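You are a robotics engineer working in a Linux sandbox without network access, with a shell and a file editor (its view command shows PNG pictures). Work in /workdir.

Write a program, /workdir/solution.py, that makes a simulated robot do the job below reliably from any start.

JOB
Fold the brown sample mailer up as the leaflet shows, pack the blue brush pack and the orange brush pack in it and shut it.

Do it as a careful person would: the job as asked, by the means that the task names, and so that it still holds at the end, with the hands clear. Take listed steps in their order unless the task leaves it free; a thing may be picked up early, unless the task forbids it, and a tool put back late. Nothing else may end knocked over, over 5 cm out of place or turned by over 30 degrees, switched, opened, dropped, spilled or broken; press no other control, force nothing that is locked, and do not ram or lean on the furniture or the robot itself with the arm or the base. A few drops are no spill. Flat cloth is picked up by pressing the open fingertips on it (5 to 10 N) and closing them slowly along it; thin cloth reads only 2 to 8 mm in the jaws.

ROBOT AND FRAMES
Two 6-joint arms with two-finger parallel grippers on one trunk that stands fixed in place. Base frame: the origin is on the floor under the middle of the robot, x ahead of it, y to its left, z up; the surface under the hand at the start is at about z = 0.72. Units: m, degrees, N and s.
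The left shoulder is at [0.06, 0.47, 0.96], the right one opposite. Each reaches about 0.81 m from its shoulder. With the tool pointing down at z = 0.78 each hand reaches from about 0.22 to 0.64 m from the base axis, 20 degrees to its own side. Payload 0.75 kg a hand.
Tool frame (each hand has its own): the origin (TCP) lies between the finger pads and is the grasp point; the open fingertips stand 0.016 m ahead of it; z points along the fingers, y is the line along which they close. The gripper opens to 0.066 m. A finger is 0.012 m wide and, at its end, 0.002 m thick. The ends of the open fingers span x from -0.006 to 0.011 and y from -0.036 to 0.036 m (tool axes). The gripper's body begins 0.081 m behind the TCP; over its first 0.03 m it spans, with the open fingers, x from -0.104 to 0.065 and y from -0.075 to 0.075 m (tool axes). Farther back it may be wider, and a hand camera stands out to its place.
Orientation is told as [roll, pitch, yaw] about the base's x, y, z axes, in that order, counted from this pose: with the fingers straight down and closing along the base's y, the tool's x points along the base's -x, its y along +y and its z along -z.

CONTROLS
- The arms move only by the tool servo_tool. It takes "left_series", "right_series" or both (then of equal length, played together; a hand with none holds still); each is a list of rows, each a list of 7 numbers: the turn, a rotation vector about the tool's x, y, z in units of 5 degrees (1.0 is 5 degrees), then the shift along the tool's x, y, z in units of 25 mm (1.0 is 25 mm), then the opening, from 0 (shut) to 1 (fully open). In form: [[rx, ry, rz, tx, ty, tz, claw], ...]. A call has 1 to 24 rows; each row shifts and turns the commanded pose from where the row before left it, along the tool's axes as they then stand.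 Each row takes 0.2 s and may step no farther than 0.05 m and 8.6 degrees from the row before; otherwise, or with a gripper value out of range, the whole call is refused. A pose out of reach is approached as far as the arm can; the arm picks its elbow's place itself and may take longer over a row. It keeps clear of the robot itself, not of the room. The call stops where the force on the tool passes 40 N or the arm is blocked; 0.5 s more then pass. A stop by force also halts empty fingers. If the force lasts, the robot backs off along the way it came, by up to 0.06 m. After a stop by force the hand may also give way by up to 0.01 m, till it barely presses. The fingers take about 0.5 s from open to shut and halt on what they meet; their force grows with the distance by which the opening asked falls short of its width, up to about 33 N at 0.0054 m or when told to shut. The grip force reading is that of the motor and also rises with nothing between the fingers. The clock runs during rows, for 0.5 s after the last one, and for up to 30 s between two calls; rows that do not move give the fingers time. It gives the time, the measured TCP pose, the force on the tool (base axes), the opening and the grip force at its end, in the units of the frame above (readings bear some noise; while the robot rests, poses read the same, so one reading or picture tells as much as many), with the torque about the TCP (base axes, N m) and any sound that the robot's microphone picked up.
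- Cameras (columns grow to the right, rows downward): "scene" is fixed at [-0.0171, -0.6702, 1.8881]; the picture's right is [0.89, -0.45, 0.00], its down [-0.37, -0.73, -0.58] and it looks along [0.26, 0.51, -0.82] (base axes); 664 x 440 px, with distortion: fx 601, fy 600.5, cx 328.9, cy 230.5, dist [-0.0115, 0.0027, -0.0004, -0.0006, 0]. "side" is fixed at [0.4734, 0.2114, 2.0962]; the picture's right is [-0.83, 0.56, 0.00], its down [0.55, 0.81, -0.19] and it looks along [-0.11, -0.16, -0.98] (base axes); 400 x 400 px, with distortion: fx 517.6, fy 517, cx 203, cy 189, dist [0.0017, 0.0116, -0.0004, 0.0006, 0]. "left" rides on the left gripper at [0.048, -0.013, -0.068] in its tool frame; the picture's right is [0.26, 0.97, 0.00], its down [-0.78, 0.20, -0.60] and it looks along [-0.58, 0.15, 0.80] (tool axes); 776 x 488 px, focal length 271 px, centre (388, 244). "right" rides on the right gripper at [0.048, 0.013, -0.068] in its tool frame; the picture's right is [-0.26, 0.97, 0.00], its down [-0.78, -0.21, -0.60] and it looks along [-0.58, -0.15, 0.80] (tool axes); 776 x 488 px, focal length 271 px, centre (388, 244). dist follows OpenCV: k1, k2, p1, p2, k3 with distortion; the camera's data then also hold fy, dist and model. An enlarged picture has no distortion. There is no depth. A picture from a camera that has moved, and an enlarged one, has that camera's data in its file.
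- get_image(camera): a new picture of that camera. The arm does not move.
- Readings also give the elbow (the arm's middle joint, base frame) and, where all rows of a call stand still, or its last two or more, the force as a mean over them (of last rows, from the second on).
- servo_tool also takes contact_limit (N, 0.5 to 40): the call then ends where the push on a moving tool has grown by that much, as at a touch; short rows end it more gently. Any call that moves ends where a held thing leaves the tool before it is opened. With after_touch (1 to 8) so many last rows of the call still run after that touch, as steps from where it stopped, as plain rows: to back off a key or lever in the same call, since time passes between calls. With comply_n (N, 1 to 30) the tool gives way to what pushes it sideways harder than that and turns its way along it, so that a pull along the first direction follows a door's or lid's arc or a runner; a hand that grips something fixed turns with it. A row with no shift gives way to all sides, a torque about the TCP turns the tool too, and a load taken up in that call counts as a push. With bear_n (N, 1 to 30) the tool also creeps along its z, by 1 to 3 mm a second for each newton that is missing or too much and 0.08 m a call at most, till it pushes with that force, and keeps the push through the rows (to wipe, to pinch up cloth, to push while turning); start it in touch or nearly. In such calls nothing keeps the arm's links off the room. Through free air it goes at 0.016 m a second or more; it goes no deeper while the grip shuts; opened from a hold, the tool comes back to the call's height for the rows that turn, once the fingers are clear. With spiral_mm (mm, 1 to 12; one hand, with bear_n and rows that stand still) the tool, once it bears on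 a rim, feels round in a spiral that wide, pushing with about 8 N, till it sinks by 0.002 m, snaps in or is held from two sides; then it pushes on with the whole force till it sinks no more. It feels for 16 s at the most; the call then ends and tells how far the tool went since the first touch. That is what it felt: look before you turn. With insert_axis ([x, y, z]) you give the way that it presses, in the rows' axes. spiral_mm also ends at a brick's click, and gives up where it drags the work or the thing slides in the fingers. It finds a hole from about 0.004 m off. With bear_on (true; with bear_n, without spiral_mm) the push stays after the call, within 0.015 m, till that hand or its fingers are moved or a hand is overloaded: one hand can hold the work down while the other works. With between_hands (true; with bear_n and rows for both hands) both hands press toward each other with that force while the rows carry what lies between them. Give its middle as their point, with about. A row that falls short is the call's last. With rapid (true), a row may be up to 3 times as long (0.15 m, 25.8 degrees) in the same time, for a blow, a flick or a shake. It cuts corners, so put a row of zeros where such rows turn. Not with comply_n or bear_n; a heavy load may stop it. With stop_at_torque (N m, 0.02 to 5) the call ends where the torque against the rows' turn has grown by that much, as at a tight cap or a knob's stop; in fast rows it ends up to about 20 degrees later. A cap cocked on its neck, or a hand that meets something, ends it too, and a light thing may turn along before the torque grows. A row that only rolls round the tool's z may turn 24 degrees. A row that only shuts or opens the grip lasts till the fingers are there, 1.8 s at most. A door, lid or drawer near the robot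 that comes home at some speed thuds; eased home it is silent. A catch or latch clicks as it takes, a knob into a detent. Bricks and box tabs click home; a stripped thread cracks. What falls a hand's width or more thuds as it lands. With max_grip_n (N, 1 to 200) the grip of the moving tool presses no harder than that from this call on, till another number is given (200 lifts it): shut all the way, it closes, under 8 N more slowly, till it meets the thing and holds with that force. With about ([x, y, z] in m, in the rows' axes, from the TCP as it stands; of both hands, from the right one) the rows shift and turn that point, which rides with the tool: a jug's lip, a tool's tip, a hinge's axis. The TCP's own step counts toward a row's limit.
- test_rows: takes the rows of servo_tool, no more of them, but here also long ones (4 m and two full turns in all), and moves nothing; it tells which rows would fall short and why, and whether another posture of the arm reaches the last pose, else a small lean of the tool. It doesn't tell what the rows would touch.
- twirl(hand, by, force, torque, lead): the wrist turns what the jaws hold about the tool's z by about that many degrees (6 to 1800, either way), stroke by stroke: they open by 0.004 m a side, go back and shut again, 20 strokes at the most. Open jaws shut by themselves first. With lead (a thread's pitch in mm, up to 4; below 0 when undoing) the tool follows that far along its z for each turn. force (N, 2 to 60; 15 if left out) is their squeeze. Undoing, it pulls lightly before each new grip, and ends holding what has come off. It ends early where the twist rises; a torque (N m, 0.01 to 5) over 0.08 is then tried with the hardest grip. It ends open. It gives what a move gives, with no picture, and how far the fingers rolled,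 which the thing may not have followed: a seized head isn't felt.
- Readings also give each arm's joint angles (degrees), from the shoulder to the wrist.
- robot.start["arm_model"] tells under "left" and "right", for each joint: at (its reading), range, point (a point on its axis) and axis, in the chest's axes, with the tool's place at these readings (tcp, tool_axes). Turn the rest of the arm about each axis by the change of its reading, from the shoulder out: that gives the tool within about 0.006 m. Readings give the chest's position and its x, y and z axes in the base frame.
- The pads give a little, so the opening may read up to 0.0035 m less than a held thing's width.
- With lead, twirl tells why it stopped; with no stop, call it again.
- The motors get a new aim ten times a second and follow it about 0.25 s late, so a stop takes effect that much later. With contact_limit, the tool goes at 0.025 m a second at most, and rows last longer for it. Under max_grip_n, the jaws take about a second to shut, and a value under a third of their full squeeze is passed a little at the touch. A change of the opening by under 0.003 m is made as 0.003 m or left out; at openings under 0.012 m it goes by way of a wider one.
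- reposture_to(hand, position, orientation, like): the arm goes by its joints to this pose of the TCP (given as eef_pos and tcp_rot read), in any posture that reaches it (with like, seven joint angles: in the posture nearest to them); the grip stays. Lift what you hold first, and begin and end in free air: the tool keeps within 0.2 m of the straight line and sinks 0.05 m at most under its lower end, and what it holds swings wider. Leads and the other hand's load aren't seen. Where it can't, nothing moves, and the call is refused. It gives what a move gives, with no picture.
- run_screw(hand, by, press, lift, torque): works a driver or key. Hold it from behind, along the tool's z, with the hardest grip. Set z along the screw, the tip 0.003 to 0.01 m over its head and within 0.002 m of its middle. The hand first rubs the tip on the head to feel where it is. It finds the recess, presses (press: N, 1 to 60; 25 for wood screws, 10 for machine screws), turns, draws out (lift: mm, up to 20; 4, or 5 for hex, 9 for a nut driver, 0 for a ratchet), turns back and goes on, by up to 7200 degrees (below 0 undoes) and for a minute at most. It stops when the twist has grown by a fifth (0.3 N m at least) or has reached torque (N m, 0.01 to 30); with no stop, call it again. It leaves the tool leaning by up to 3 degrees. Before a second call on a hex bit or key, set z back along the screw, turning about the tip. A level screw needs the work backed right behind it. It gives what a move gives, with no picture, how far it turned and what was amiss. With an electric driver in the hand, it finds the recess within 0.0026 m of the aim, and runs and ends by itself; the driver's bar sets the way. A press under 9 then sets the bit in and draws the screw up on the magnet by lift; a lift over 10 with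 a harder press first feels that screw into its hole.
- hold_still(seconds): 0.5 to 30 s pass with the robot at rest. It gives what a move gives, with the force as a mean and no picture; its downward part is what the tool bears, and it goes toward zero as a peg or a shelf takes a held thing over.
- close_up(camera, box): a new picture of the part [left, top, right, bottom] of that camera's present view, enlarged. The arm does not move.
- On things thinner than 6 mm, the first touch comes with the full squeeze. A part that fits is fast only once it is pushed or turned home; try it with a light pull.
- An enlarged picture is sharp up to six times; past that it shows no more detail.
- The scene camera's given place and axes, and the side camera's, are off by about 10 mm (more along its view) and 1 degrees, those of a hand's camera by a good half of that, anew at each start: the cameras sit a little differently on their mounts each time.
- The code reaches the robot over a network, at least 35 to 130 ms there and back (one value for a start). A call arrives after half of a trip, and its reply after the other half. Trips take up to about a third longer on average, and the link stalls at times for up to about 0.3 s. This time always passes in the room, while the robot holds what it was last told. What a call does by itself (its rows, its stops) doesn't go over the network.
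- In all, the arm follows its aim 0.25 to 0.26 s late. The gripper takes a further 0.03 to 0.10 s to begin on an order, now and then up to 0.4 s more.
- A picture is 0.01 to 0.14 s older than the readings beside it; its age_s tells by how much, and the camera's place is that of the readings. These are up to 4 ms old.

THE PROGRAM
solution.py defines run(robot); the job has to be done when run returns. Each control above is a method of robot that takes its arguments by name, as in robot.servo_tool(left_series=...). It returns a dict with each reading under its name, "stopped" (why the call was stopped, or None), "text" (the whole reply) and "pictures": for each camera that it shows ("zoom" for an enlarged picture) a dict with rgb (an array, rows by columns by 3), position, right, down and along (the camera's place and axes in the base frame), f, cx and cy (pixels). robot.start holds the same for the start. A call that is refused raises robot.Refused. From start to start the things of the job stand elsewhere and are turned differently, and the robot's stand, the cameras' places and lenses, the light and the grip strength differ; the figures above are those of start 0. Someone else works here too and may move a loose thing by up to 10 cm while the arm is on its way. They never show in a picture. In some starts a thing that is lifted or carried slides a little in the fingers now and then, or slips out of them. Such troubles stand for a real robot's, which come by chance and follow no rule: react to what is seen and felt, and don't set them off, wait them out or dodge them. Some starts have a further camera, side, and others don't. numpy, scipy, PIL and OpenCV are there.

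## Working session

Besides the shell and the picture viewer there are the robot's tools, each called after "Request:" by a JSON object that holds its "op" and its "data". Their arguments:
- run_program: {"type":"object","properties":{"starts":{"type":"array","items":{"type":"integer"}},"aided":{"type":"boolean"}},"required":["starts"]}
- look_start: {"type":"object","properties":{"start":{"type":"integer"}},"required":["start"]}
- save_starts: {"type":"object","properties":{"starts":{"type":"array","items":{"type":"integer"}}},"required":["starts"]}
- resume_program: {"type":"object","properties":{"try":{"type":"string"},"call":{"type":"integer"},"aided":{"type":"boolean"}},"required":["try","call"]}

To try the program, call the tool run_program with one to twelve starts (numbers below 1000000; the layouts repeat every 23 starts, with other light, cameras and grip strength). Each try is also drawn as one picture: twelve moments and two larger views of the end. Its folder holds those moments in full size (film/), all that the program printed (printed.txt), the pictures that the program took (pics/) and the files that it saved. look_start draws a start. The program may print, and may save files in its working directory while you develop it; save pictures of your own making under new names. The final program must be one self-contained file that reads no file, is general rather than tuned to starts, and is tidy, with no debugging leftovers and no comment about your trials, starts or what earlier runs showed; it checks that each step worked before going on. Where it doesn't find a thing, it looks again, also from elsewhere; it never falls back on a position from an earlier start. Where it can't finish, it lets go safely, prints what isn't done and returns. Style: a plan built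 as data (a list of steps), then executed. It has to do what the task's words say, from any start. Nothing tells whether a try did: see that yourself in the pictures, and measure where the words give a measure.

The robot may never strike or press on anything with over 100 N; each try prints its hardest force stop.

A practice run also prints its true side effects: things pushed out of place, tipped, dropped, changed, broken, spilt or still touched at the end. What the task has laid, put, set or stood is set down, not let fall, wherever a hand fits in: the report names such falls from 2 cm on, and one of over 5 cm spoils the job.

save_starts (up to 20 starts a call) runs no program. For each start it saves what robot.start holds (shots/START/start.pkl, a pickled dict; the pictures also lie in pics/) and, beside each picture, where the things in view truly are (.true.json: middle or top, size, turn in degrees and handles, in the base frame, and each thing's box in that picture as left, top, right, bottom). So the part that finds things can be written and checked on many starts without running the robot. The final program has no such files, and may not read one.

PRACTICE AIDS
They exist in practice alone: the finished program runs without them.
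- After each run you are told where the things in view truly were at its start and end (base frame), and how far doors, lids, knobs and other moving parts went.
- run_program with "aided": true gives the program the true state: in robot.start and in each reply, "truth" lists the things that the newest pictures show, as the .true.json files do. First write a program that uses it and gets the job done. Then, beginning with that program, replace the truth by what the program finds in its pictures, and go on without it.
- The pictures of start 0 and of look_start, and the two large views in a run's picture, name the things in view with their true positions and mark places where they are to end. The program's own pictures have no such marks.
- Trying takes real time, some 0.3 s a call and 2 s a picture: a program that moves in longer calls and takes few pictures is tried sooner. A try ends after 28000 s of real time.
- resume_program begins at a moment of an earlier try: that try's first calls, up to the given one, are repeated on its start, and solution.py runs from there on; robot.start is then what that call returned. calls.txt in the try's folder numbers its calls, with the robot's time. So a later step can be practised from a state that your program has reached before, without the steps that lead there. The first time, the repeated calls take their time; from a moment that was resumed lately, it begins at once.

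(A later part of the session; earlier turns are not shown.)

```bash
cd /workdir/dev; cat lib0.py kin.py model.py motion.py; cat drv.py all.sh mk.sh
```

```text
import numpy as np, json, pickle, cv2
from scipy.spatial.transform import Rotation as Rot
from PIL import Image
np.set_printoptions(precision=4,suppress=True,linewidth=160)
R0=np.diag([-1.,1.,-1.])
def rpy2R(r): return Rot.from_euler('xyz',r,degrees=True).as_matrix()@R0
def R2rpy(R): return Rot.from_matrix(R@R0).as_euler('xyz',degrees=True)
def rv(R): return Rot.from_matrix(R).as_rotvec()
def ex(v): return Rot.from_rotvec(v).as_matrix()
def unit(v): v=np.asarray(v,float); return v/np.linalg.norm(v)
def odd(r):
    for l in r['text'].split('\n'):
        if not l.startswith(('left_','right_','clock','chest','left joints allow','right joints allow')): print('  !',l)
class Bot:
    def __init__(s,robot):
        s.r=robot; s.last=robot.start; s.cmd={}; s.claw={}
        for h in ('left','right'):
            s.cmd[h]=s.pose(h); s.claw[h]=min(1,s.last[h+'_grip_width']/0.066)
    def pose(s,h): return np.array(s.last[h+'_eef_pos']),rpy2R(s.last[h+'_tcp_rot'])
    def rows(s,h,wps,step=0.03,ang=7):
        p,R=s.cmd[h]; c=s.claw[h]; out=[]
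        for w in wps:
            p1=p if w[0] is None else np.array(w[0],float); R1=R if w[1] is None else w[1]; c1=c if len(w)<3 or w[2] is None else w[2]
            d=rv(R.T@R1); n=int(max(1,np.ceil(np.linalg.norm(p1-p)/step),np.ceil(np.degrees(np.linalg.norm(d))/ang)))
            dp=(p1-p)/n
            for i in range(n):
                out.append(list(np.degrees(d/n)/5)+list(R.T@dp/0.025)+[c1]); R=R@ex(d/n); p=p+dp
            c=c1
        s.cmd[h]=(p,R); s.claw[h]=c
        return out
    def go(s,left=None,right=None,step=0.03,ang=7,**kw):
        ser={h:s.rows(h,w,step,ang) for h,w in (('left',left),('right',right)) if w}
        n=max(len(v) for v in ser.values())
        for h,v in ser.items(): v+= [[0]*6+[v[-1][6]]]*(n-len(v))
        for i in range(0,n,24):
            s.last=s.r.servo_tool(**{h+'_series':[[float(x) for x in r] for r in v[i:i+24]] for h,v in ser.items()},**kw)
            odd(s.last)
            if 'out of reach' in s.last['text']: raise RuntimeError('short')
            if s.last['stopped']: break
        return s.last
    def err(s,h):
        p,R=s.pose(h); pc,Rc=s.cmd[h]
        return 'err mm %s deg %s F %s'%(np.round((p-pc)*1000,1),np.round(np.degrees(rv(R@Rc.T)),1),s.last[h+'_wrist_force'])
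def proj(pic,P):
    d=np.asarray(P)-pic['position']; z=d@pic['along']
    return np.stack([pic['cx']+pic['f']*(d@pic['right'])/z,pic['cy']+pic['f']*(d@pic['down'])/z],-1)
def zoom_at(robot,cam,P,half):
    pic=robot.start['pictures'][cam]; u=proj(pic,P); h,w=pic['rgb'].shape[:2]
    r=half*pic['f']/((P-pic['position'])@pic['along']); ry=r*h/w
    cx=np.clip(u[0],r,w-r); cy=np.clip(u[1],ry,h-ry)
    return robot.close_up(camera=cam,box=[int(cx-r),int(cy-ry),int(cx+r),int(cy+ry)])
def frame(z,y):
    z=unit(z); y=unit(y-z*(np.dot(y,z))); return np.stack([np.cross(y,z),y,z],1)
UP,FORE,HAND=np.hypot(.3,.06),.3,.1997
BEND=np.degrees(np.arctan2(.06,.3))
def ik(h,p,R,flip=False):
    """joint angles (6) as read, for the wrist-down posture; None if out of reach"""
    sg=1 if h=='left' else -1
    w=np.asarray(p)-HAND*R[:,2]-[.06,.47*sg,.96]
    az=np.arctan2(w[1],w[0]); r=np.hypot(w[0],w[1]); d=np.hypot(r,w[2])
    c=(d*d-UP*UP-FORE*FORE)/(2*UP*FORE)
    if abs(c)>1: return None
    e=np.arccos(c); a=np.arctan2(r,w[2])-np.arctan2(FORE*np.sin(e),UP+FORE*np.cos(e))
    F=ex([0,0,az])@ex([0,a+e,0])   # z along the forearm
    Q=F.T@R
    q6=np.arccos(np.clip(Q[2,2],-1,1)); q5=np.arctan2(Q[1,2],Q[0,2]); q7=np.arctan2(Q[2,1],-Q[2,0])
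    if flip: q5,q6,q7=q5-np.sign(q5)*np.pi,-q6,q7-np.sign(q7)*np.pi
    return np.array([-sg*np.degrees(az),np.degrees(a)-BEND,np.degrees(e)+BEND,-sg*np.degrees(q5),np.degrees(q6),-np.degrees(q7)*sg])
def fk(h,q,full=False):
    sg=1 if h=='left' else -1; a=np.radians(q); p=np.array([.06,.47*sg,.96]); R=np.eye(3); J=[]
    for ax,ang,off in (((0,0,-sg),a[0],(0,0,0)),((0,1,0),a[1],(.06,0,.3)),((0,1,0),a[2],(0,0,.3)),((0,0,-sg),a[3],(0,0,0)),((0,1,0),a[4],(0,0,HAND)),((0,0,-sg),a[5],(0,0,0))):
        J.append((p,R@ax)); R=R@ex(np.array(ax)*ang); p=p+R@off
    return (p,R,J) if full else (p,R)
def gravity(h,q):
    """torque of gravity about each joint"""
    p,R,J=fk(h,q,True); sh,el,wr=J[1][0],J[2][0],J[4][0]
    mass=[(0.79,sh+(el-sh)*0.68,1),(0.32,el+(wr-el)*0.35,2),(0.41,el+(wr-el)*0.84,3),(0.115,wr+R[:,2]*0.047,4),(0.6,p+R@[-0.012,0,-0.095],5)]
    return np.array([sum(m*np.cross(c-o,[0,0,-9.81])@ax for m,c,k in mass if k>=j) for j,(o,ax) in enumerate(J)])
from scipy.ndimage import map_coordinates, gaussian_filter1d
THICK=0.0027
def _mirror(half): return half+[(x,-y) for x,y in half[::-1]]
def _panels():
    """name -> (parent, hinge point, hinge axis, outline); mm, on the flat blank"""
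    P={'floor':(None,(0,0),(0,1),_mirror([(-51.5,93.3),(51.5,93.3)])),
       'front':('floor',(-51.5,0),(0,1),_mirror([(-51.5,90),(-113.9,90),(-113.9,11.5),(-108,10),(-103.5,4.5)])),
       'back':('floor',(51.5,0),(0,-1),_mirror([(51.5,90),(114.5,90)])),
       'lid':('back',(114.5,0),(0,-1),_mirror([(114.5,82),(214.1,82)])),
       'tuck':('lid',(214.1,0),(0,-1),_mirror([(214.1,78.6),(251,78.6),(259,77),(265.5,72.5),(270.3,66),(272,58)]))}
    for n,s in (('L',1),('R',-1)):
        def add(name,parent,y,pts): P[name+n]=(parent,(0,s*y),(s,0),[(a,s*b) for a,b in pts])
        ear=[(54.8,90),(54.8,134),(58.8,138),(96.5,138),(111,113),(112.6,90)]
        add('fear','front',90,[(-a,b) for a,b in ear]); add('bear','back',90,ear)
        add('wing','lid',82,[(117.5,82),(118.5,91),(122,101),(128,111),(136,119.5),(147,128.5),(160,137),(189.3,137),(209,82)])
        add('outer','floor',93.3,[(-52.9,93.3),(52.9,93.3),(52.9,156.3),(-52.9,156.3)])
        add('top','outer'+n,156.3,[(-48.8,156.3),(48.8,156.3),(48.6,163),(-48.6,163)])
        add('inner','top'+n,163,[(-48.6,163),(48.6,163),(46,224.8),(10,224.8),(8.5,227.8),(-8.5,227.8),(-10,224.8),(-46,224.8)])
    return P
PANELS=_panels(); NAMES=list(PANELS); HINGES=NAMES[1:]
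def rot(axis,a):
    x,y,z=axis; K=np.array([[0,-z,y],[z,0,-x],[-y,x,0.]]); return np.eye(3)+np.sin(a)*K+(1-np.cos(a))*K@K
def panel_frames(ang):
    """rotation and shift that take each panel's flat points (mid plane z=0) to the mailer's frame"""
    Rs,ts={},{}
    for n,(par,h,ax,_) in PANELS.items():
        if par is None: Rs[n],ts[n]=np.eye(3),np.array([0,0,THICK/2]); continue
        r=rot((*ax,0),np.radians(ang.get(n,0))); h=np.array([*h,0])/1000
        Rs[n]=Rs[par]@r; ts[n]=ts[par]+Rs[par]@(h-r@h)
    return np.array([Rs[n] for n in NAMES]),np.array([ts[n] for n in NAMES])
def _samples(step=5.):
    S=[]; masks=np.zeros((len(NAMES),420,480),np.uint8)
    for i,n in enumerate(NAMES):
        poly=np.array(PANELS[n][3],float)
        cv2.fillPoly(masks[i],[np.round((poly[:,::-1]+[240,130])*16).astype(np.int32)],1,shift=4)
        sgn=np.sign(np.sum(poly[:,0]*np.roll(poly[:,1],-1)-poly[:,1]*np.roll(poly[:,0],-1)))
        loops=[(poly,sgn)]
        if n=='floor': loops+=[(np.array([(-10.9,s*87.7-2.1),(10.9,s*87.7-2.1),(10.9,s*87.7+2.1),(-10.9,s*87.7+2.1)]),-1) for s in (1,-1)]
        for pl,sg in loops:
            for a,b in zip(pl,np.roll(pl,-1,0)):
                L=np.linalg.norm(b-a); d=(b-a)/L; k=max(1,int(round(L/step)))
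                for u in (np.arange(k)+.5)/k:
                    p=a+u*(b-a); hinge=-1
                    for j,m in enumerate(NAMES):
                        par,h,ax,o=PANELS[m]
                        if par and (m==n or par==n) and abs(d@ax)>.999 and abs((p-h)@[ax[1],ax[0]])<.2 and sg==sgn and pl is poly:
                            along=np.array(o)@ax
                            if along.min()<p@ax<along.max(): hinge=j
                    S.append((i,*p,*d,sg*d[1],-sg*d[0],hinge))
    S=np.array(S); z=np.zeros((len(S),1))
    return S[:,0].astype(int),np.hstack([S[:,1:3]/1000,z]),np.hstack([S[:,3:5],z]),np.hstack([S[:,5:7],z]),S[:,7].astype(int),masks
S_PANEL,S_POINT,S_DIR,S_OUT,S_HINGE,MASKS=_samples()
def hidden(P,eye,Rs,ts,own,slack=0.002):
    """which points are hidden from the eye by a panel"""
    out=np.zeros(len(P),bool); far=np.linalg.norm(P-eye,axis=1)
    for i in range(len(NAMES)):
        e=(eye-ts[i])@Rs[i]; q=(P-ts[i])@Rs[i]
        with np.errstate(all='ignore'): u=e[2]/(e[2]-q[:,2])
        ok=(u>0)&((1-u)*far>slack)&(own!=i)
        h=np.round((e+np.where(ok,u,0)[:,None]*(q-e))[:,:2]*1000+[130,240]).astype(int)
        ok&=(h>=0).all(1)&(h<[420,480]).all(1)
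        out[ok]|=MASKS[i,h[ok,0],h[ok,1]]>0
    return out
def brownness(rgb):
    g=cv2.GaussianBlur(rgb.astype(np.float32),(0,0),0.7)
    return g
SAG=np.array([0,0.2,0.13,0.3,0.3,0]); PLAY=np.array([0.19,0.45,0.1,0.22,0.27,0.22]); PLAY_LOAD=np.array([0,0.1,0.1,0,0,0])
KP=np.array([2.7,4.8,4.5,1.5,2.8,0.5])
MOUNT={'left':(np.array([0.0475,-0.0126,-0.0687]),ex([-0.5440,-0.4179,1.2643])),'right':(np.array([0.0475,0.0126,-0.0674]),ex([-0.4483,-0.5819,1.7593]))}
LOW,HIGH=np.array([-170,-100,25,-171,-101,-171]),np.array([170,67,170,170,123,171])
HANDS=('left','right'); SIDE={'left':1,'right':-1}; OTHER={'left':'right','right':'left'}; TABLE=0.72
OFFLINE=False
class Short(Exception): pass
def load(h,q,F):
    p,R,J=fk(h,q,True); p=p+R[:,2]*0.016
    return np.array([np.cross(ax,p-o)@F for o,ax in J])
def attitude(body,mount):
    z=-unit(body); x=-unit(mount-z*np.dot(mount,z)); return np.stack([x,np.cross(z,x),z],1)
class Arm:
    def __init__(s,h): s.h=h; s.cal=np.zeros(12); s.side=np.zeros(6); s.offset=np.array([0,0.15,-0.1,0,0,0]); s.bear=np.zeros(3)
    def read(s,r):
        h=s.h; s.rp,s.rR=np.array(r[h+'_eef_pos']),rpy2R(r[h+'_tcp_rot']); s.flip=r[h+'_joint angles'][5]<0; s.q=ik(h,s.rp,s.rR,s.flip)
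        s.width=r[h+'_grip_width']*1000; s.force=np.array(r[h+'_wrist_force']); s.torque=np.array(r[h+'_wrist_torque']); s.grip=r[h+'_gripper_force']
    @property
    def pose(s): return fk(s.h,s.q+s.cal[:6])
    def camera(s):
        p,R=s.pose; return R@ex(s.cal[6:9])@MOUNT[s.h][1],p+R@(MOUNT[s.h][0]+s.cal[9:12])
    def joints(s,p,R):
        q=ik(s.h,p,R,s.flip)
        if q is None: raise Short('%s out of reach'%s.h)
        q=q-s.cal[:6]
        if abs(q[4])<8 or (q<LOW).any() or (q>HIGH).any(): raise Short('%s joint limit %s'%(s.h,q.round()))
        return q
    def order(s,q):
        g=gravity(s.h,q); return q-SAG*g-s.offset+(PLAY+PLAY_LOAD*abs(g))*s.side+load(s.h,q,s.bear)/KP
class Rig:
    def __init__(s,robot):
        s.r=robot; s.arm={h:Arm(h) for h in HANDS}; s.T={}; s.n=0; s.take(robot.start)
        for a in s.arm.values(): a.claw=min(66,a.width); a.goal=a.pose; a.qg=a.q.copy(); a.cmd=(a.rp,a.rR); a.qc=a.q.copy()
    def take(s,r):
        s.last=r
        for a in s.arm.values(): a.read(r)
        s.upd(r); odd(r)
    def sync(s,h,p,R,flip=False):
        a=s.arm[h]; a.flip=flip; q=a.joints(p,R); a.side=np.zeros(6); a.bear=np.zeros(3); a.qc=a.order(q); pc,Rc=fk(h,a.qc)
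        s.take(s.r.reposture_to(hand=h,position=pc.tolist(),orientation=R2rpy(Rc).tolist(),like=[*q[:2],0,*q[2:]]))
        a.cmd=(pc,Rc); a.goal=(p,R); a.qg=q
    def send(s,orders,rest=2,**kw):
        """orders: hand -> list of (joint order, opening), all of one length"""
        ser={h:[] for h in orders}
        for step in zip(*orders.values()):
            ends={h:fk(h,q) for h,(q,_) in zip(orders,step)}
            n=int(1+max(max(np.linalg.norm(p-s.arm[h].cmd[0])/0.046,np.linalg.norm(rv(s.arm[h].cmd[1].T@R))/0.143) for h,(p,R) in ends.items()))
            for h,(q,c) in zip(orders,step):
                a=s.arm[h]; (p,R),(p1,R1)=a.cmd,ends[h]; turn=rv(R.T@R1)/n
                for k in range(n):
                    ser[h].append([*np.degrees(turn)/5,*R.T@(p1-p)/n/0.025,np.clip(c/66,0,1)]); R=R@ex(turn)
                a.cmd=ends[h]; a.claw=c; a.qc=q
        for v in ser.values(): v+=[[0]*6+[v[-1][6]]]*rest
        for i in range(0,len(v),24):
            s.take(s.r.servo_tool(**{h+'_series':np.array(v[i:i+24],float).tolist() for h,v in ser.items()},**kw))
            if s.last['stopped'] or 'out of reach' in s.last['text']: raise Short(s.last['stopped'])
    def move(s,step=0.01,ang=4,joint=False,free=False,kw={},**paths):
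        tracks={h:[] for h in paths}; at={h:(*s.arm[h].goal,s.arm[h].claw,s.arm[h].qg) for h in paths}
        for i in range(max(map(len,paths.values()))):
            to={h:w[min(i,len(w)-1)] for h,w in paths.items()}; to={h:(*w,s.arm[h].joints(*w[:2])) for h,w in to.items()}
            n=int(1+max(max(np.linalg.norm(p1-p)/step,np.degrees(np.linalg.norm(rv(R.T@R1)))/ang,abs(c1-c)/2000/step,abs(q1-q).max()/(ang if joint else 10)) for (p,R,c,q),(p1,R1,c1,q1) in zip(at.values(),to.values())))
            for h in paths:
                (p,R,c,q),(p1,R1,c1,q1)=at[h],to[h]; d=rv(R.T@R1)
                tracks[h]+=[(q+(q1-q)*u if joint else s.arm[h].joints(p+(p1-p)*u,R@ex(d*u)),c+(c1-c)*u) for u in np.arange(1,n+1)/n]
            at=to
        orders={h:[] for h in paths}
        for h in paths:
            a=s.arm[h]; was=a.qg if a.bear.any() else a.q; a.goal=at[h][:2]; a.qg=at[h][3]
            for q,c in tracks[h]:
                a.side=np.clip(a.side+(q-was)/0.1,-1,1); was=q; orders[h].append((a.order(q),c))
        s.send(orders,**kw)
        if free:
            for h in paths: a=s.arm[h]; a.offset+=0.3*np.clip(a.q-a.qg,-0.4,0.4)*(abs(a.side)>0.99)
    def here(s,h,shift=(0,0,0),back=0,width=None):
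        a=s.arm[h]; p,R=a.goal; return p+(s.M@shift-R[:,2]*back)/1000,R,a.claw if width is None else width
    def settle(s,*hands,tol=0.001,tries=4):
        for _ in range(tries):
            todo={h:[s.here(h)] for h in hands if np.linalg.norm(s.arm[h].pose[0]-s.arm[h].goal[0])>tol}
            if not todo: break
            s.move(free=True,**todo)
    def press(s,tries=5,**forces):
        """lean on what the fingertips meet, with about this force (base axes)"""
        for _ in range(tries):
            orders={}; was={h:s.arm[h].pose[0] for h in forces}
            for h,F in forces.items():
                a=s.arm[h]; a.bear=np.array(F,float); a.side=np.clip(load(h,a.q,a.bear)/0.4,-1,1); orders[h]=[(a.order(a.q),a.claw)]
            s.send(orders)
            for h in list(forces):
                a=s.arm[h]; a.goal=a.pose; a.qg=a.q.copy()
                if (a.pose[0]-was[h])@unit(forces[h])<0.0006: del forces[h]
            if not forces: break
    def jaws(s,h,width,force=200): a=s.arm[h]; s.send({h:[(a.qc,width)]},max_grip_n=force)
    def wait(s,t): s.take(s.r.hold_still(seconds=t))
    def tip(s,P,body,mount,width=0,finger=None):
        R=s.M@attitude(body,np.array(mount,float)); side=0 if finger is None else np.sign(R[:,1]@s.M@finger)
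        return s.c+(s.M@P-R@[4,side*width/2,16])/1000,R,width
    def on(s,panel,angles,P,body,mount,width=0,finger=None):
        Rs,ts=panel_frames(angles); R,t=Rs[NAMES.index(panel)],ts[NAMES.index(panel)]
        return s.tip(R@P+t*1000,R@body,R@mount,width,None if finger is None else R@finger)
    # ---- development aids
    def upd(s,r):
        for t in r.get('truth') or []: s.T[t['name'].replace('brown sample mailer','').strip()]=t
    def look(s):
        m=s.T['']; s.M=ex([0,0,np.radians(m['yaw']+90)]); s.c=np.array(m['centre'][:2]+[TABLE])
        s.ang={k:s.T[v]['now'] if v in s.T else 0 for k,v in LONG.items()}
    def tipnow(s,h):
        a=s.arm[h]; p,R=a.pose; return ((p+R@np.array([0.004,0,0.016])-s.c)@s.M*1000).round(0).astype(int)
    def st(s,h): a=s.arm[h]; return '%s%s F%s w%.0f'%(h[0],s.tipnow(h),(a.force@s.M).round(0).astype(int),a.width)
    def angles(s):
        m=s.T['']; A={k:s.T[v]['now'] for k,v in LONG.items() if v in s.T}; old=getattr(s,'told',{}); ch={k:v for k,v in A.items() if abs(v-old.get(k,0))>0.9}; s.told={**old,**ch}
        return ' '.join('%s=%.0f'%kv for kv in ch.items())+' |m %s %.0f t%d'%(((np.array(m['centre'])-s.c)@s.M*1000).round().astype(int)[:2],(m['yaw']+90-np.degrees(rv(s.M)[2])+180)%360-180,m['tilt'])
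    def note(s,tag,*hands,**view):
        print(tag,*[s.st(h) for h in hands],s.angles(),s.r.report() if OFFLINE else '')
        if view and OFFLINE: s.r.view(tag,**view)
    def shot(s,tag,cam='scene',half=0.2,at=(0,0,60)):
        if OFFLINE: return
        if cam in('scene','side'):
            s.r.start['pictures']=s.r.start.get('pictures') or {}
            if cam not in s.r.start['pictures']: s.r.start['pictures'][cam]=s.r.get_image(camera=cam)['pictures'][cam]
            r=zoom_at(s.r,cam,s.c+s.M@at/1000,half)
        else: r=s.r.get_image(camera=cam)
        s.upd(r); pic=r['pictures'].get('zoom') or r['pictures'][cam]; s.n+=1
        Image.fromarray(pic['rgb']).save('v%02d_%s.jpg'%(s.n,tag),quality=88)
LONG={'front':'front wall','back':'back wall','lid':'lid','tuck':'tuck flap'}
for n,s in (('L','left'),('R','right')):
    for k,v in dict(fear='front ear',bear='back ear',wing='lid wing',outer='outer wall',top='wall top',inner='inner wall').items(): LONG[k+n]=s+' '+v
sin=lambda a:np.sin(np.radians(a)); cos=lambda a:np.cos(np.radians(a))
import sys,os,traceback
import sim
for _f in ('lib0','kin','model','motion','steps'): exec(compile(open(f'/workdir/dev/{_f}.py').read(),_f,'exec'))
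OFFLINE=True
n,a,z=map(int,sys.argv[1:4]); kw=eval('dict(%s)'%(sys.argv[4] if len(sys.argv)>4 else ''))
r=sim.Robot(n,**kw); b=Rig(r); os.makedirs('/tmp/ck',exist_ok=True)
if a:
    st,d=pickle.load(open(f'/tmp/ck/{n}_{a}.pkl','rb')); r.restore(st); b.__dict__.update(d)
REC=[]; _j=Arm.joints
def _rec(a,p,R):
    if hasattr(b,'c') and not getattr(b,'norec',False) and np.linalg.norm(p[:2]-b.c[:2])<0.3 and p[2]<0.96: REC.append((a.h,(p-b.c)@b.M,b.M.T@R,a.flip))
    return _j(a,p,R)
Arm.joints=_rec
try:
    for i in range(a,min(z,len(STEPS))):
        print('==',i,STEPS[i][0].__name__,*STEPS[i][1:],'t=%.0f calls=%d'%(r.d.time,r.calls)); STEPS[i][0](b,*STEPS[i][1:])
        pickle.dump(REC,open(f'/tmp/ck/rec{i}.pkl','wb')); REC=[]
        pickle.dump((r.state(),{k:v for k,v in b.__dict__.items() if k!='r'}),open(f'/tmp/ck/{n}_{i+1}.pkl','wb'))
except Exception: print(traceback.format_exc(limit=-4)); b.note('fail',*HANDS,az=200)
if r.frames: r.frames=r.frames[-16:]; r.sheet()
#!/bin/bash
# all.sh from to "grep pattern" kw layouts...
a=$1; z=$2; pat=$3; kw=$4; shift 4; mkdir -p /tmp/out
printf '%s\n' "$@" | OMP_NUM_THREADS=1 xargs -P2 -I{} sh -c "python3 drv.py {} $a $z '$kw' > /tmp/out/{}.txt 2>&1"
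for n in "$@"; do grep -E "^($pat|fail|Short|Runt|.*Error)" /tmp/out/$n.txt | sed "s/^/$n: /" | cut -c1-${W:-130}; done
#!/bin/bash
cd /workdir/dev; cat "$@" > /workdir/solution.py
```

```bash
cd /workdir/dev; cat sim.py; cat clr.py; cat e20.py
```

```text
"""My own rough model of the cell, built from measurements; used to check motions before trying them."""
import sys,time,copy,mujoco
for _f in ('lib0','kin','model'): exec(open(f'/workdir/dev/{_f}.py').read())
from scipy.spatial import ConvexHull
LAY=json.load(open('/workdir/dev/lay.json'))
SIM_KP=np.array([2.7,4.8,4.5,1.5,2.8,0.5]); SIM_SAG=np.array([0,0.2,0.13,0.3,0.3,0]); SIM_PLAY=np.array([0.19,0.45,0.1,0.22,0.27,0.22]); SIM_PL=np.array([0,0.1,0.1,0,0,0])
LONG={'front':'front wall','back':'back wall','lid':'lid','tuck':'tuck flap'}
for n,s in (('L','left'),('R','right')):
    for k,v in dict(fear='front ear',bear='back ear',wing='lid wing',outer='outer wall',top='wall top',inner='inner wall').items(): LONG[k+n]=s+' '+v
HLEN=dict(front=180,back=180,lid=164,tuck=157,fear=58,bear=58,wing=91,outer=106,top=97,inner=97)
def V(a): return ' '.join('%.6f'%x for x in np.ravel(a))
def build(lay,mu_t,mu_f,mu_c):
    mesh=[]; 
    def panel(n):
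        par,h,ax,o=PANELS[n]; o=np.array(o,float)
        if n.startswith('inner'): o=np.array([p for p in o if abs(p[1])<226]); o[:,1]=np.clip(o[:,1],-224.4,224.4)
        o=o[ConvexHull(o).vertices]; area=ConvexHull(o).volume*1e-6
        v=np.array([(*p,z) for p in o for z in (-1.35,1.35)])/1000; mesh.append(f'<mesh name="{n}" vertex="{V(v)}"/>')
        g=f'<geom name="{n}" type="mesh" mesh="{n}" mass="{area*0.7}" friction="{mu_c}" rgba=".7 .5 .3 1"/>'
        if n=='floor': g=f'<geom name="floor" type="box" size=".0515 .0933 .00135" mass="{area*0.7}" friction="{mu_c}" rgba=".7 .5 .3 1"/>'
        kids=''.join(panel(m) for m in NAMES if PANELS[m][0]==n)
        if par is None:
            x,y,a=lay['m']; return f'<body name="floor" pos="{x} {y} .72135" euler="0 0 {a}"><freejoint name="floor"/>{g}{kids}</body>'
        k=0.16*(HLEN[n.rstrip('LR')]/106)**0.5
        return f'<body name="{n}"><joint name="{n}" pos="{h[0]/1000} {h[1]/1000} 0" axis="{ax[0]} {ax[1]} 0" stiffness="{k}" damping="{k*0.03}" armature="4e-5" range="-1.0 2.46" solreflimit=".005 1" solimplimit=".99 .999 .001"/>{g}{kids}</body>'
    blank=panel('floor')
    for sg,nm in ((1,'p'),(-1,'m')):
        v=[(x,sg*y,z) for z,xs,ys in ((16,(-1,9),(0,2)),(-4,(-9,16),(0,10.6))) for x in xs for y in ys]; mesh.append(f'<mesh name="tip{nm}" vertex="{V(np.array(v)/1000)}"/>')
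        v=[(x,sg*y,z) for z,xs,ys in ((-4,(-9,16),(1,10.6)),(-40,(-24,30),(4.4,26)),(-50,(-28,34),(5,26)),(-70,(-28,34),(6.7,26))) for x in xs for y in ys]; mesh.append(f'<mesh name="fin{nm}" vertex="{V(np.array(v)/1000)}"/>')
    arms=''; act=''; eq=''; exc=''
    for h,sg in (('left',1),('right',-1)):
        J=lambda i,ax:f'<joint name="{h}{i}" axis="{ax}" armature="{0.25 if i<3 else 0.04}" solreffriction=".004 1" solimpfriction=".999 .9999 .001" frictionloss="0.1"/>'
        C=f'contype="{2 if sg>0 else 4}" conaffinity="{5 if sg>0 else 3}" friction="{mu_f}" rgba="{".3 .3 .5 1" if sg>0 else ".3 .5 .3 1"}" density="300" priority="1" solref=".004 1" solimp=".99 .998 .001"'
        fing=''.join(f'<body name="{h}f{nm}" gravcomp="1"><joint name="{h}f{nm}" type="slide" axis="0 {s} 0" range="0 .033" armature="0.5" damping="1"/><geom name="{h}.tip{nm}" type="mesh" mesh="tip{nm}" {C}/><geom name="{h}.fin{nm}" type="mesh" mesh="fin{nm}" {C}/></body>' for s,nm in ((1,'p'),(-1,'m')))
        arms+=f'''<body name="{h}0" pos=".06 {.47*sg} .96" gravcomp="1">{J(0,f"0 0 {-sg}")}<inertial pos="0 0 0" mass=".5" diaginertia=".01 .01 .01"/>
<body gravcomp="1">{J(1,"0 1 0")}<geom name="{h}.upper" type="box" pos="0 0 .15" size=".02 .04 .15" {C}/><body pos=".06 0 .3" gravcomp="1">{J(2,"0 1 0")}<geom name="{h}.fore" type="box" pos="0 0 .1" size=".025 .04 .1" {C}/>
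<body pos="0 0 .3" gravcomp="1">{J(3,f"0 0 {-sg}")}<geom name="{h}.fore2" type="box" pos="0 0 -.04" size=".025 .04 .06" {C}/><body gravcomp="1">{J(4,"0 1 0")}<geom name="{h}.wrist" type="box" pos="0 0 .035" size=".03 .04 .04" {C}/>
<body name="{h}" pos="0 0 {HAND}" gravcomp="1">{J(5,f"0 0 {-sg}")}<geom name="{h}.rail" type="box" pos="0 0 -.085" size=".03 .076 .015" {C}/><geom name="{h}.motor" type="box" pos="0 0 -.115" size=".03 .035 .015" {C}/>
<geom name="{h}.cam" type="box" pos=".048 {-sg*0.013} -.0835" size=".018 .014 .012" {C}/><geom name="{h}.mount" type="box" pos="-.067 0 -.108" size=".037 .024 .027" {C}/>{fing}</body></body></body></body></body></body>'''
        for i in range(6): act+=f'<position name="{h}{i}" joint="{h}{i}" kp="{SIM_KP[i]*57.3}" kv="{SIM_KP[i]*57.3*0.08}"/>'
        act+=f'<position name="{h}g" joint="{h}fp" kp="24000" kv="300" forcerange="-66 66"/>'
        eq+=f'<joint joint1="{h}fp" joint2="{h}fm" solref=".004 1" solimp=".99 .999 .001"/>'; exc+=f'<exclude body1="{h}fp" body2="{h}fm"/>'
    P=S_POINT[:,:2]@ex([0,0,lay['m'][2]])[:2,:2].T+lay['m'][:2]; lo,hi=P[:,0].min()-0.012,P[:,0].max()+0.02
    x,y,a=lay['tray']
    things=f'<body name="tray" pos="{x} {y} .722" euler="0 0 {np.radians(a)}"><freejoint/><geom name="tray" type="box" size=".085 .095 .002" mass=".12" rgba=".15 .15 .15 1"/>'
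    things+=''.join(f'<geom name="tray.{i}" type="box" pos="{p}" size="{s}" mass=".005" rgba=".15 .15 .15 1"/>' for i,(p,s) in enumerate((('.083 0 .004','.002 .095 .002'),('-.083 0 .004','.002 .095 .002'),('0 .093 .004','.085 .002 .002'),('0 -.093 .004','.085 .002 .002'))))+'</body>'
    for (x,y,a),n,c in zip(lay['packs'],('blue','orange'),('.2 .3 .8 1','.9 .4 .1 1')): things+=f'<body name="{n}" pos="{x} {y} .733" euler="0 0 {np.radians(a)}"><freejoint/><geom name="{n}" type="box" size=".0675 .019 .009" mass=".03" rgba="{c}"/></body>'
    return f'''<mujoco><compiler angle="radian" autolimits="true"/><option timestep="0.002" integrator="implicitfast" cone="elliptic" impratio="10" iterations="30" noslip_iterations="3" tolerance="1e-7"><flag multiccd="enable"/></option>
<default><geom solref=".006 1" solimp=".95 .99 .001" friction="{mu_c}"/></default><asset>{"".join(mesh)}</asset><worldbody>
<geom name="table" type="plane" pos="{lo+.4} .1 .72" size=".4 .8 .002" friction="{mu_t}" rgba=".75 .75 .75 1"/><geom name="platform" type="box" pos="0.04 0 .70" size=".12 .6 .133" rgba=".4 .4 .4 1"/>
<geom name="leaflet" type="box" pos="{hi+.045} .15 .865" euler="0 .3 0" size=".002 .25 .15" rgba="1 1 .9 1"/>{blank}{things}{arms}</worldbody><actuator>{act}</actuator><equality>{eq}</equality><contact>{exc}</contact></mujoco>'''
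class Robot:
    class Refused(Exception): pass
    def __init__(s,n,err=0,seed=0,mu_t=0.5,mu_f=1.0,mu_c=0.5):
        s.m=m=mujoco.MjModel.from_xml_string(build(LAY[n],mu_t,mu_f,mu_c)); s.d=d=mujoco.MjData(m); rng=np.random.default_rng(seed)
        s.hq=np.array([m.joint(k).qposadr[0] for k in HINGES]); s.set=np.zeros(len(HINGES)); s.latched=set()
        s.qi={h:np.array([m.joint(h+str(i)).qposadr[0] for i in range(6)]) for h in ('left','right')}; s.vi={h:np.array([m.joint(h+str(i)).dofadr[0] for i in range(6)]) for h in s.qi}
        s.ai={h:m.actuator(h+'0').id for h in s.qi}; s.bias={h:rng.normal(0,1,6)*err*np.array([.08,.08,.08,.2,.2,.4]) for h in s.qi}
        s.cmd={'left':(np.array([.33,.12,1.04]),R0),'right':(np.array([.39,-.25,1.04]),R0)}; s.aim={}; s.now={}; s.claw={}; s.jaw={}; s.hits={}; s.label=''; s.calls=0; s.frames=[]
        for h in s.qi:
            s.aim[h]=ik(h,*s.cmd[h]); s.now[h]=s.aim[h].copy(); d.qpos[s.qi[h]]=np.radians(s.aim[h]+s.bias[h]); s.claw[h]=1; s.jaw[h]=0.033
            for k in 'pm': d.qpos[m.joint(h+'f'+k).qposadr[0]]=0.033
        s.gname=[m.geom(i).name for i in range(m.ngeom)]; s.maxgrip={h:200 for h in s.qi}
        s.wait(0.5); d.time=0; s.start=s.reply(None)
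    def state(s): return copy.deepcopy(({k:v for k,v in s.__dict__.items() if k not in('m','d','frames','start')},s.d.qpos.copy(),s.d.qvel.copy(),s.d.time))
    def restore(s,st): s.__dict__.update(copy.deepcopy(st[0])); s.d.qpos[:]=st[1]; s.d.qvel[:]=st[2]; s.d.time=st[3]; s.wait(0.1); s.start=s.reply(None)
    def wait(s,T):
        m,d=s.m,s.d
        for _ in range(int(round(T/0.1))):
            ff={}
            for h in s.qi:
                g=gravity(h,s.now[h]); ff[h]=SIM_SAG*g+np.array([0,0.15,-0.1,0,0,0])+s.bias[h]; m.dof_frictionloss[s.vi[h]]=SIM_KP*(SIM_PLAY+SIM_PL*abs(g))
                F=2*min(33,s.maxgrip[h]); m.actuator_forcerange[s.ai[h]+6]=(-F,66)
            for k in range(5):
                for h in s.qi:
                    s.now[h]+=(s.aim[h]-s.now[h])*0.16; d.ctrl[s.ai[h]:s.ai[h]+6]=np.radians(s.now[h]+ff[h])
                    v=0.0013 if s.maxgrip[h]>100 else 0.0006
                    s.jaw[h]+=np.clip((s.claw[h]*0.033 if s.claw[h]>0.001 else -0.003)-s.jaw[h],-v,v); d.ctrl[s.ai[h]+6]=s.jaw[h]
                th=np.degrees(d.qpos[s.hq]); e=th-s.set
                up=0.53*th-4; dn=th+np.maximum(8,0.3*s.set+8)
                s.set=np.where(e>0,np.maximum(s.set,up),np.minimum(s.set,dn)); s.set+=np.where(e>0,np.maximum(0.6*th-s.set,0),0)*0.02/2
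                for n in 'LR':
                    i=[HINGES.index(k+n) for k in ('outer','top','inner')]
                    if n not in s.latched and th[i[0]]>84 and th[i].sum()>268 and th[i[1:]].sum()>176: s.latched.add(n); s.sound='click'
                    if n in s.latched: s.set[i]=(92,92,92)
                m.qpos_spring[s.hq]=np.radians(s.set); mujoco.mj_step(m,d,10)
            s.scan()
    def scan(s):
        f=np.zeros(6); s.F={h:np.zeros(3) for h in s.qi}; tot={}
        for i,(a,b) in enumerate(s.d.contact.geom):
            A,B=s.gname[a],s.gname[b]; arm=[x.split('.')[0] in s.qi for x in (A,B)]
            if not any(arm) and not any(x.startswith(('tray','leaflet','platform')) for x in (A,B)): continue
            mujoco.mj_contactForce(s.m,s.d,i,f); F=s.d.contact.frame[i].reshape(3,3).T@f[:3]
            if arm[0]: s.F[A.split('.')[0]]-=F
            if arm[1]: s.F[B.split('.')[0]]+=F
            if not any(arm) and {A.split('.')[0],B.split('.')[0]}<={'tray','table','blue','orange'}: continue
            k=tuple(x for x in ((A,B) if arm[0] else (B,A))); tot[k]=tot.get(k,0)+f[0]
        for k,v in tot.items(): s.hits[k]=max(s.hits.get(k,0),v)
        s.touch=tot
    def report(s):
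        t=' '.join('%s>%s:%.0f'%(a.replace('left','L').replace('right','R'),b,v) for (a,b),v in s.hits.items() if v>0.15); s.hits={}; return t
    def truth(s):
        d=s.d; out=[]
        for n,nm,off in (('floor','brown sample mailer',-90),('blue','blue brush pack',0),('orange','orange brush pack',0),('tray','black sample tray',0)):
            b=d.body(n); R=b.xmat.reshape(3,3); out.append(dict(name=nm,centre=b.xpos.tolist(),yaw=np.degrees(np.arctan2(R[1,0],R[0,0]))+off,tilt=np.degrees(np.arccos(min(1,R[2,2])))))
        return out+[dict(name='brown sample mailer '+LONG[n],now=a) for n,a in zip(HINGES,np.degrees(d.qpos[s.hq]))]
    def reply(s,stop):
        r=dict(stopped=stop,text='stopped: '+stop if stop else '',clock=s.d.time,truth=s.truth(),pictures={}); r['text']+=s.__dict__.pop('sound',''); s.calls+=1
        if not r['text']: r['text']='clock'
        for h in s.qi:
            q=np.degrees(s.d.qpos[s.qi[h]])-s.bias[h]; p,R=fk(h,q)
            r.update({h+'_eef_pos':p.tolist(),h+'_tcp_rot':R2rpy(R).tolist(),h+'_wrist_force':s.F[h].tolist(),h+'_wrist_torque':[0,0,0],h+'_grip_width':max(0,2*s.d.qpos[s.m.joint(h+'fp').qposadr[0]]),h+'_gripper_force':max(0,-s.d.actuator_force[s.ai[h]+6]/2),h+'_joint angles':[*q[:2],0,*q[2:]]})
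        return r
    def solve(s,h,p,R,like=None):
        q=ik(h,p,R,(s.aim[h][4] if like is None else like[5])<0)
        if q is None: raise RuntimeError(h+' out of reach')
        if abs(q[4])<5 or (q<[-175,-104,2,-175,-105,-175]).any() or (q>[175,70,178,175,126,175]).any(): raise RuntimeError(f'{h} joint limit {q.round()}')
        return q
    def servo_tool(s,left_series=None,right_series=None,max_grip_n=None,**kw):
        ser={h:v for h,v in (('left',left_series),('right',right_series)) if v}; n=len(next(iter(ser.values()))); assert n<=24 and not kw,kw
        for h in ser:
            if max_grip_n: s.maxgrip[h]=max_grip_n
        for i in range(n):
            to={}; T=2; dc=False
            for h,v in ser.items():
                r=np.array(v[i]); p,R=s.cmd[h]
                if np.linalg.norm(r[:3])*5>8.6 or np.linalg.norm(r[3:6])>2 or not 0<=r[6]<=1: raise s.Refused(f'row {r}')
                s.cmd[h]=(p+R@r[3:6]*0.025,R@ex(np.radians(r[:3]*5))); to[h]=(s.aim[h],s.solve(h,*s.cmd[h])); T=max(T,int(np.ceil(abs(to[h][1]-to[h][0]).max()/9)))
                if abs(to[h][1]-to[h][0]).max()>40: raise RuntimeError(f'{h} joint jump {to[h]}')
                if not r[:6].any() and abs(r[6]-s.claw[h])>0.05: T=max(T,12 if s.maxgrip[h]<100 else 6)
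                s.claw[h]=r[6]
            for k in range(T):
                for h,(a,b) in to.items(): s.aim[h]=a+(b-a)*(k+1)/T
                s.wait(0.1)
                big=max(np.linalg.norm(s.F[h]) for h in ser)>40; over=big and getattr(s,'big',False); s.big=big
                if over:
                    for h in ser: s.aim[h]=np.degrees(s.d.qpos[s.qi[h]])-s.bias[h]; s.cmd[h]=fk(h,s.aim[h])
                    s.wait(0.5); return s.reply('force')
        s.wait(0.5); return s.reply(None)
    def reposture_to(s,hand,position,orientation,like=None):
        s.cmd[hand]=(np.array(position),rpy2R(orientation)); a,b=s.aim[hand],s.solve(hand,*s.cmd[hand],like); T=int(abs(b-a).max()/6)+3
        for k in range(T): s.aim[hand]=a+(b-a)*(k+1)/T; s.wait(0.1)
        s.wait(0.5); return s.reply(None)
    def hold_still(s,seconds): s.wait(seconds); return s.reply(None)
    def faces(s):
        m,d=s.m,s.d; out=[]
        for i in range(m.ngeom):
            if m.geom_type[i]==7: k=m.geom_dataid[i]; v=m.mesh_vert[m.mesh_vertadr[k]:m.mesh_vertadr[k]+m.mesh_vertnum[k]]
            else: v=np.array([(x,y,z) for x in(-1,1) for y in(-1,1) for z in(-1,1)])*m.geom_size[i]-[0,0,.002*(m.geom_type[i]==0)]
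            out.append((s.gname[i],v@d.geom_xmat[i].reshape(3,3).T+d.geom_xpos[i],m.geom_rgba[i,:3]))
        return out
    def view(s,tag,az=200,el=35,half=0.2,at=(0,0,60),size=380):
        R=s.d.body('floor').xmat.reshape(3,3); M=ex([0,0,np.arctan2(R[1,0],R[0,0])]); c=s.d.body('floor').xpos+M@np.array(at)/1000
        az,el=np.radians([az,el]); e=M@np.array([np.cos(az)*np.cos(el),np.sin(az)*np.cos(el),np.sin(el)]); u=M@np.array([-np.sin(az),np.cos(az),0]); w=np.cross(e,u)
        im=np.full((size,size,3),255,np.uint8); zb=np.full((size,size),-9.); Y,X=np.mgrid[:size,:size]; k=size/2/half
        for n,v,col in s.faces():
            if n in('platform','leaflet') and el<1 or n.endswith('upper'): continue
            q=np.stack([(v-c)@u*k+size/2,-(v-c)@w*k+size/2,(v-c)@e],1); H=ConvexHull(v)
            for eq in np.unique(H.equations.round(5),axis=0):
                if eq[:3]@e<=0.01: continue
                p=q[abs(v@eq[:3]+eq[3])<3e-5]
                if len(p)<3: continue
                poly=cv2.convexHull(np.round(p[:,:2]*16).astype(np.int32)); mk=np.zeros((size,size),np.uint8); cv2.fillConvexPoly(mk,poly,1,shift=4); cv2.polylines(mk,[poly],True,2,1,shift=4)
                nu,nw,ne=eq[:3]@u,eq[:3]@w,eq[:3]@e; i=np.nonzero(mk); z=np.clip(p[0,2]-((X[i]-p[0,0])*nu-(Y[i]-p[0,1])*nw)/k/ne,p[:,2].min(),p[:,2].max()); ok=z>zb[i]; j=(i[0][ok],i[1][ok])
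                zb[j]=z[ok]; im[j]=np.clip(col*255*(0.8+0.4*eq[:3]@unit([-.4,.3,.85])),0,255)*np.where(mk[j]==2,0.6,1)[:,None]
        cv2.putText(im,tag,(3,14),0,0.45,(200,0,0),1); s.frames.append(im)
    def sheet(s,cols=4):
        f=s.frames+[s.frames[0]*0]*(-len(s.frames)%cols)
        Image.fromarray(np.vstack([np.hstack(f[i:i+cols]) for i in range(0,len(f),cols)])).save('/workdir/pics/m.png')
if __name__=='__main__':
    r=Robot(12); t=time.time(); r.wait(5); print(time.time()-t,r.d.ncon,r.report()); r.view('a',half=.4); r.view('b',az=180,el=89,half=.4); r.sheet(2)
import sys
for _f in ('lib0','kin','model','motion'): exec(open(f'/workdir/dev/{_f}.py').read())
from scipy.ndimage import distance_transform_edt
DT=np.array([distance_transform_edt(m==0) for m in MASKS],np.float32)
def boxpts(x,y,z,st=12):
    ax=[np.linspace(a,b,max(2,int((b-a)/st)+1)) for a,b in (x,y,z)]; G=np.stack(np.meshgrid(*ax,indexing='ij'),-1); k=np.zeros(G.shape[:3],int)
    k[[0,-1]]+=1; k[:,[0,-1]]+=1; k[:,:,[0,-1]]+=1; return G[k>=2]
def grip_pts(sg,w=0,start=22):
    P=[boxpts((-30,30),(-76,76),(-100,-70)),boxpts((-104,-30),(-24,24),(-135,-81)),boxpts((30,66),(-sg*13-14,-sg*13+14),(-95,-72)),boxpts((-30,30),(-40,40),(-230,-130),25)]
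    for t in np.arange(start,86,8):
        x0,x1,y=[np.interp(t,[0,20,56,66],v) for v in ((-1,-9,-24,-28),(9,16,30,34),(2,10.6,26,26))]; P.append([(x,s*(y+w/2),16-t) for x in (x0,4,x1) for s in (1,-1)])
    return np.vstack(P)-[4,0,16]
def clear(P,ang,skip=()):
    Rs,ts=panel_frames(ang); d=P[...,2].copy()
    for i,n in enumerate(NAMES):
        if n in skip or (abs(Rs[i][2,2])>.999 and ts[i][2]<.003): continue
        q=(P-ts[i]*1000)@Rs[i]; u=q[...,:2]+[130,240]; c=np.clip(u,0,[419,479]); d=np.minimum(d,np.hypot(DT[i][c[...,0].astype(int),c[...,1].astype(int)]+np.linalg.norm(u-c,axis=-1),q[...,2]))
    return d.min(-1)
if __name__=='__main__':
    G=grip_pts(1); O=[(t,az,r) for t in range(0,66,8) for az in range(-30,211,15) for r in range(0,360,20)]
    def ori(t,az,r):
        k=ex(np.radians(t)*np.array([-np.sin(np.radians(az)),np.cos(np.radians(az)),0])); return k@attitude([0,0,1.],np.array([np.cos(np.radians(r)),np.sin(np.radians(r)),0]))
    RR=np.array([ori(*o) for o in O]); D=np.degrees(np.arccos(np.clip((np.einsum('aij,bij->ab',RR,RR)-1)/2,-1,1)))
    for e,name,panel,base in ((1,'back','bearL',{}),(-1,'front','fearL',{'bearL':80})):
        C=[]; A=(5,30,55,80,105,125,143)
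        for a in A:
            ang={'front':88,'back':86,**base,panel:a}; Rs,ts=panel_frames(ang); i=NAMES.index(panel); tip=Rs[i]@(e*73,129,-5)+ts[i]*1000
            P=tip+G@RR.transpose(0,2,1); c=clear(P,ang,(panel,)); q=(P-ts[i]*1000)@Rs[i]; u=np.clip(q[...,:2]+[130,240],0,[419,479]).astype(int)
            own=np.where((DT[i][u[...,0],u[...,1]]<2)&(q[...,2]<25),-q[...,2],99).min(1); C.append((c,own))
        for r0 in (0,60,120,180,240,300):
            cost=np.where([abs((o[2]-r0+180)%360-180)<25 for o in O],0,1e3); back=[]
            for k,(c,own) in enumerate(C):
                if k: T=cost[:,None]+(D/15)**2; back.append(T.argmin(0)); cost=T.min(0)
                cost=cost+(np.maximum(18-c,0)/3)**2+(np.maximum(1-own,0)/2)**2
            j=[cost.argmin()]
            for bk in back[::-1]: j.append(bk[j[-1]])
            print(name,'%.0f'%cost.min(),*['%s:%.0f/%.0f'%(str(O[i]).replace(' ',''),C[k][0][i],C[k][1][i]) for k,i in enumerate(j[::-1])])
def run(robot):
    b=Rig(robot)
    for h in HANDS: b.arm[h].cal=np.array(CALS[12,h]); b.arm[h].goal=b.arm[h].pose
    try:
        for st in STEPS[:3]:
            print('==',st[0].__name__,*st[1:],b.last['clock']); st[0](b,*st[1:]); b.shot(st[0].__name__,half=0.3)
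    except Exception as e:
        import traceback; print(traceback.format_exc(limit=-3)); b.note('fail',*HANDS)
```

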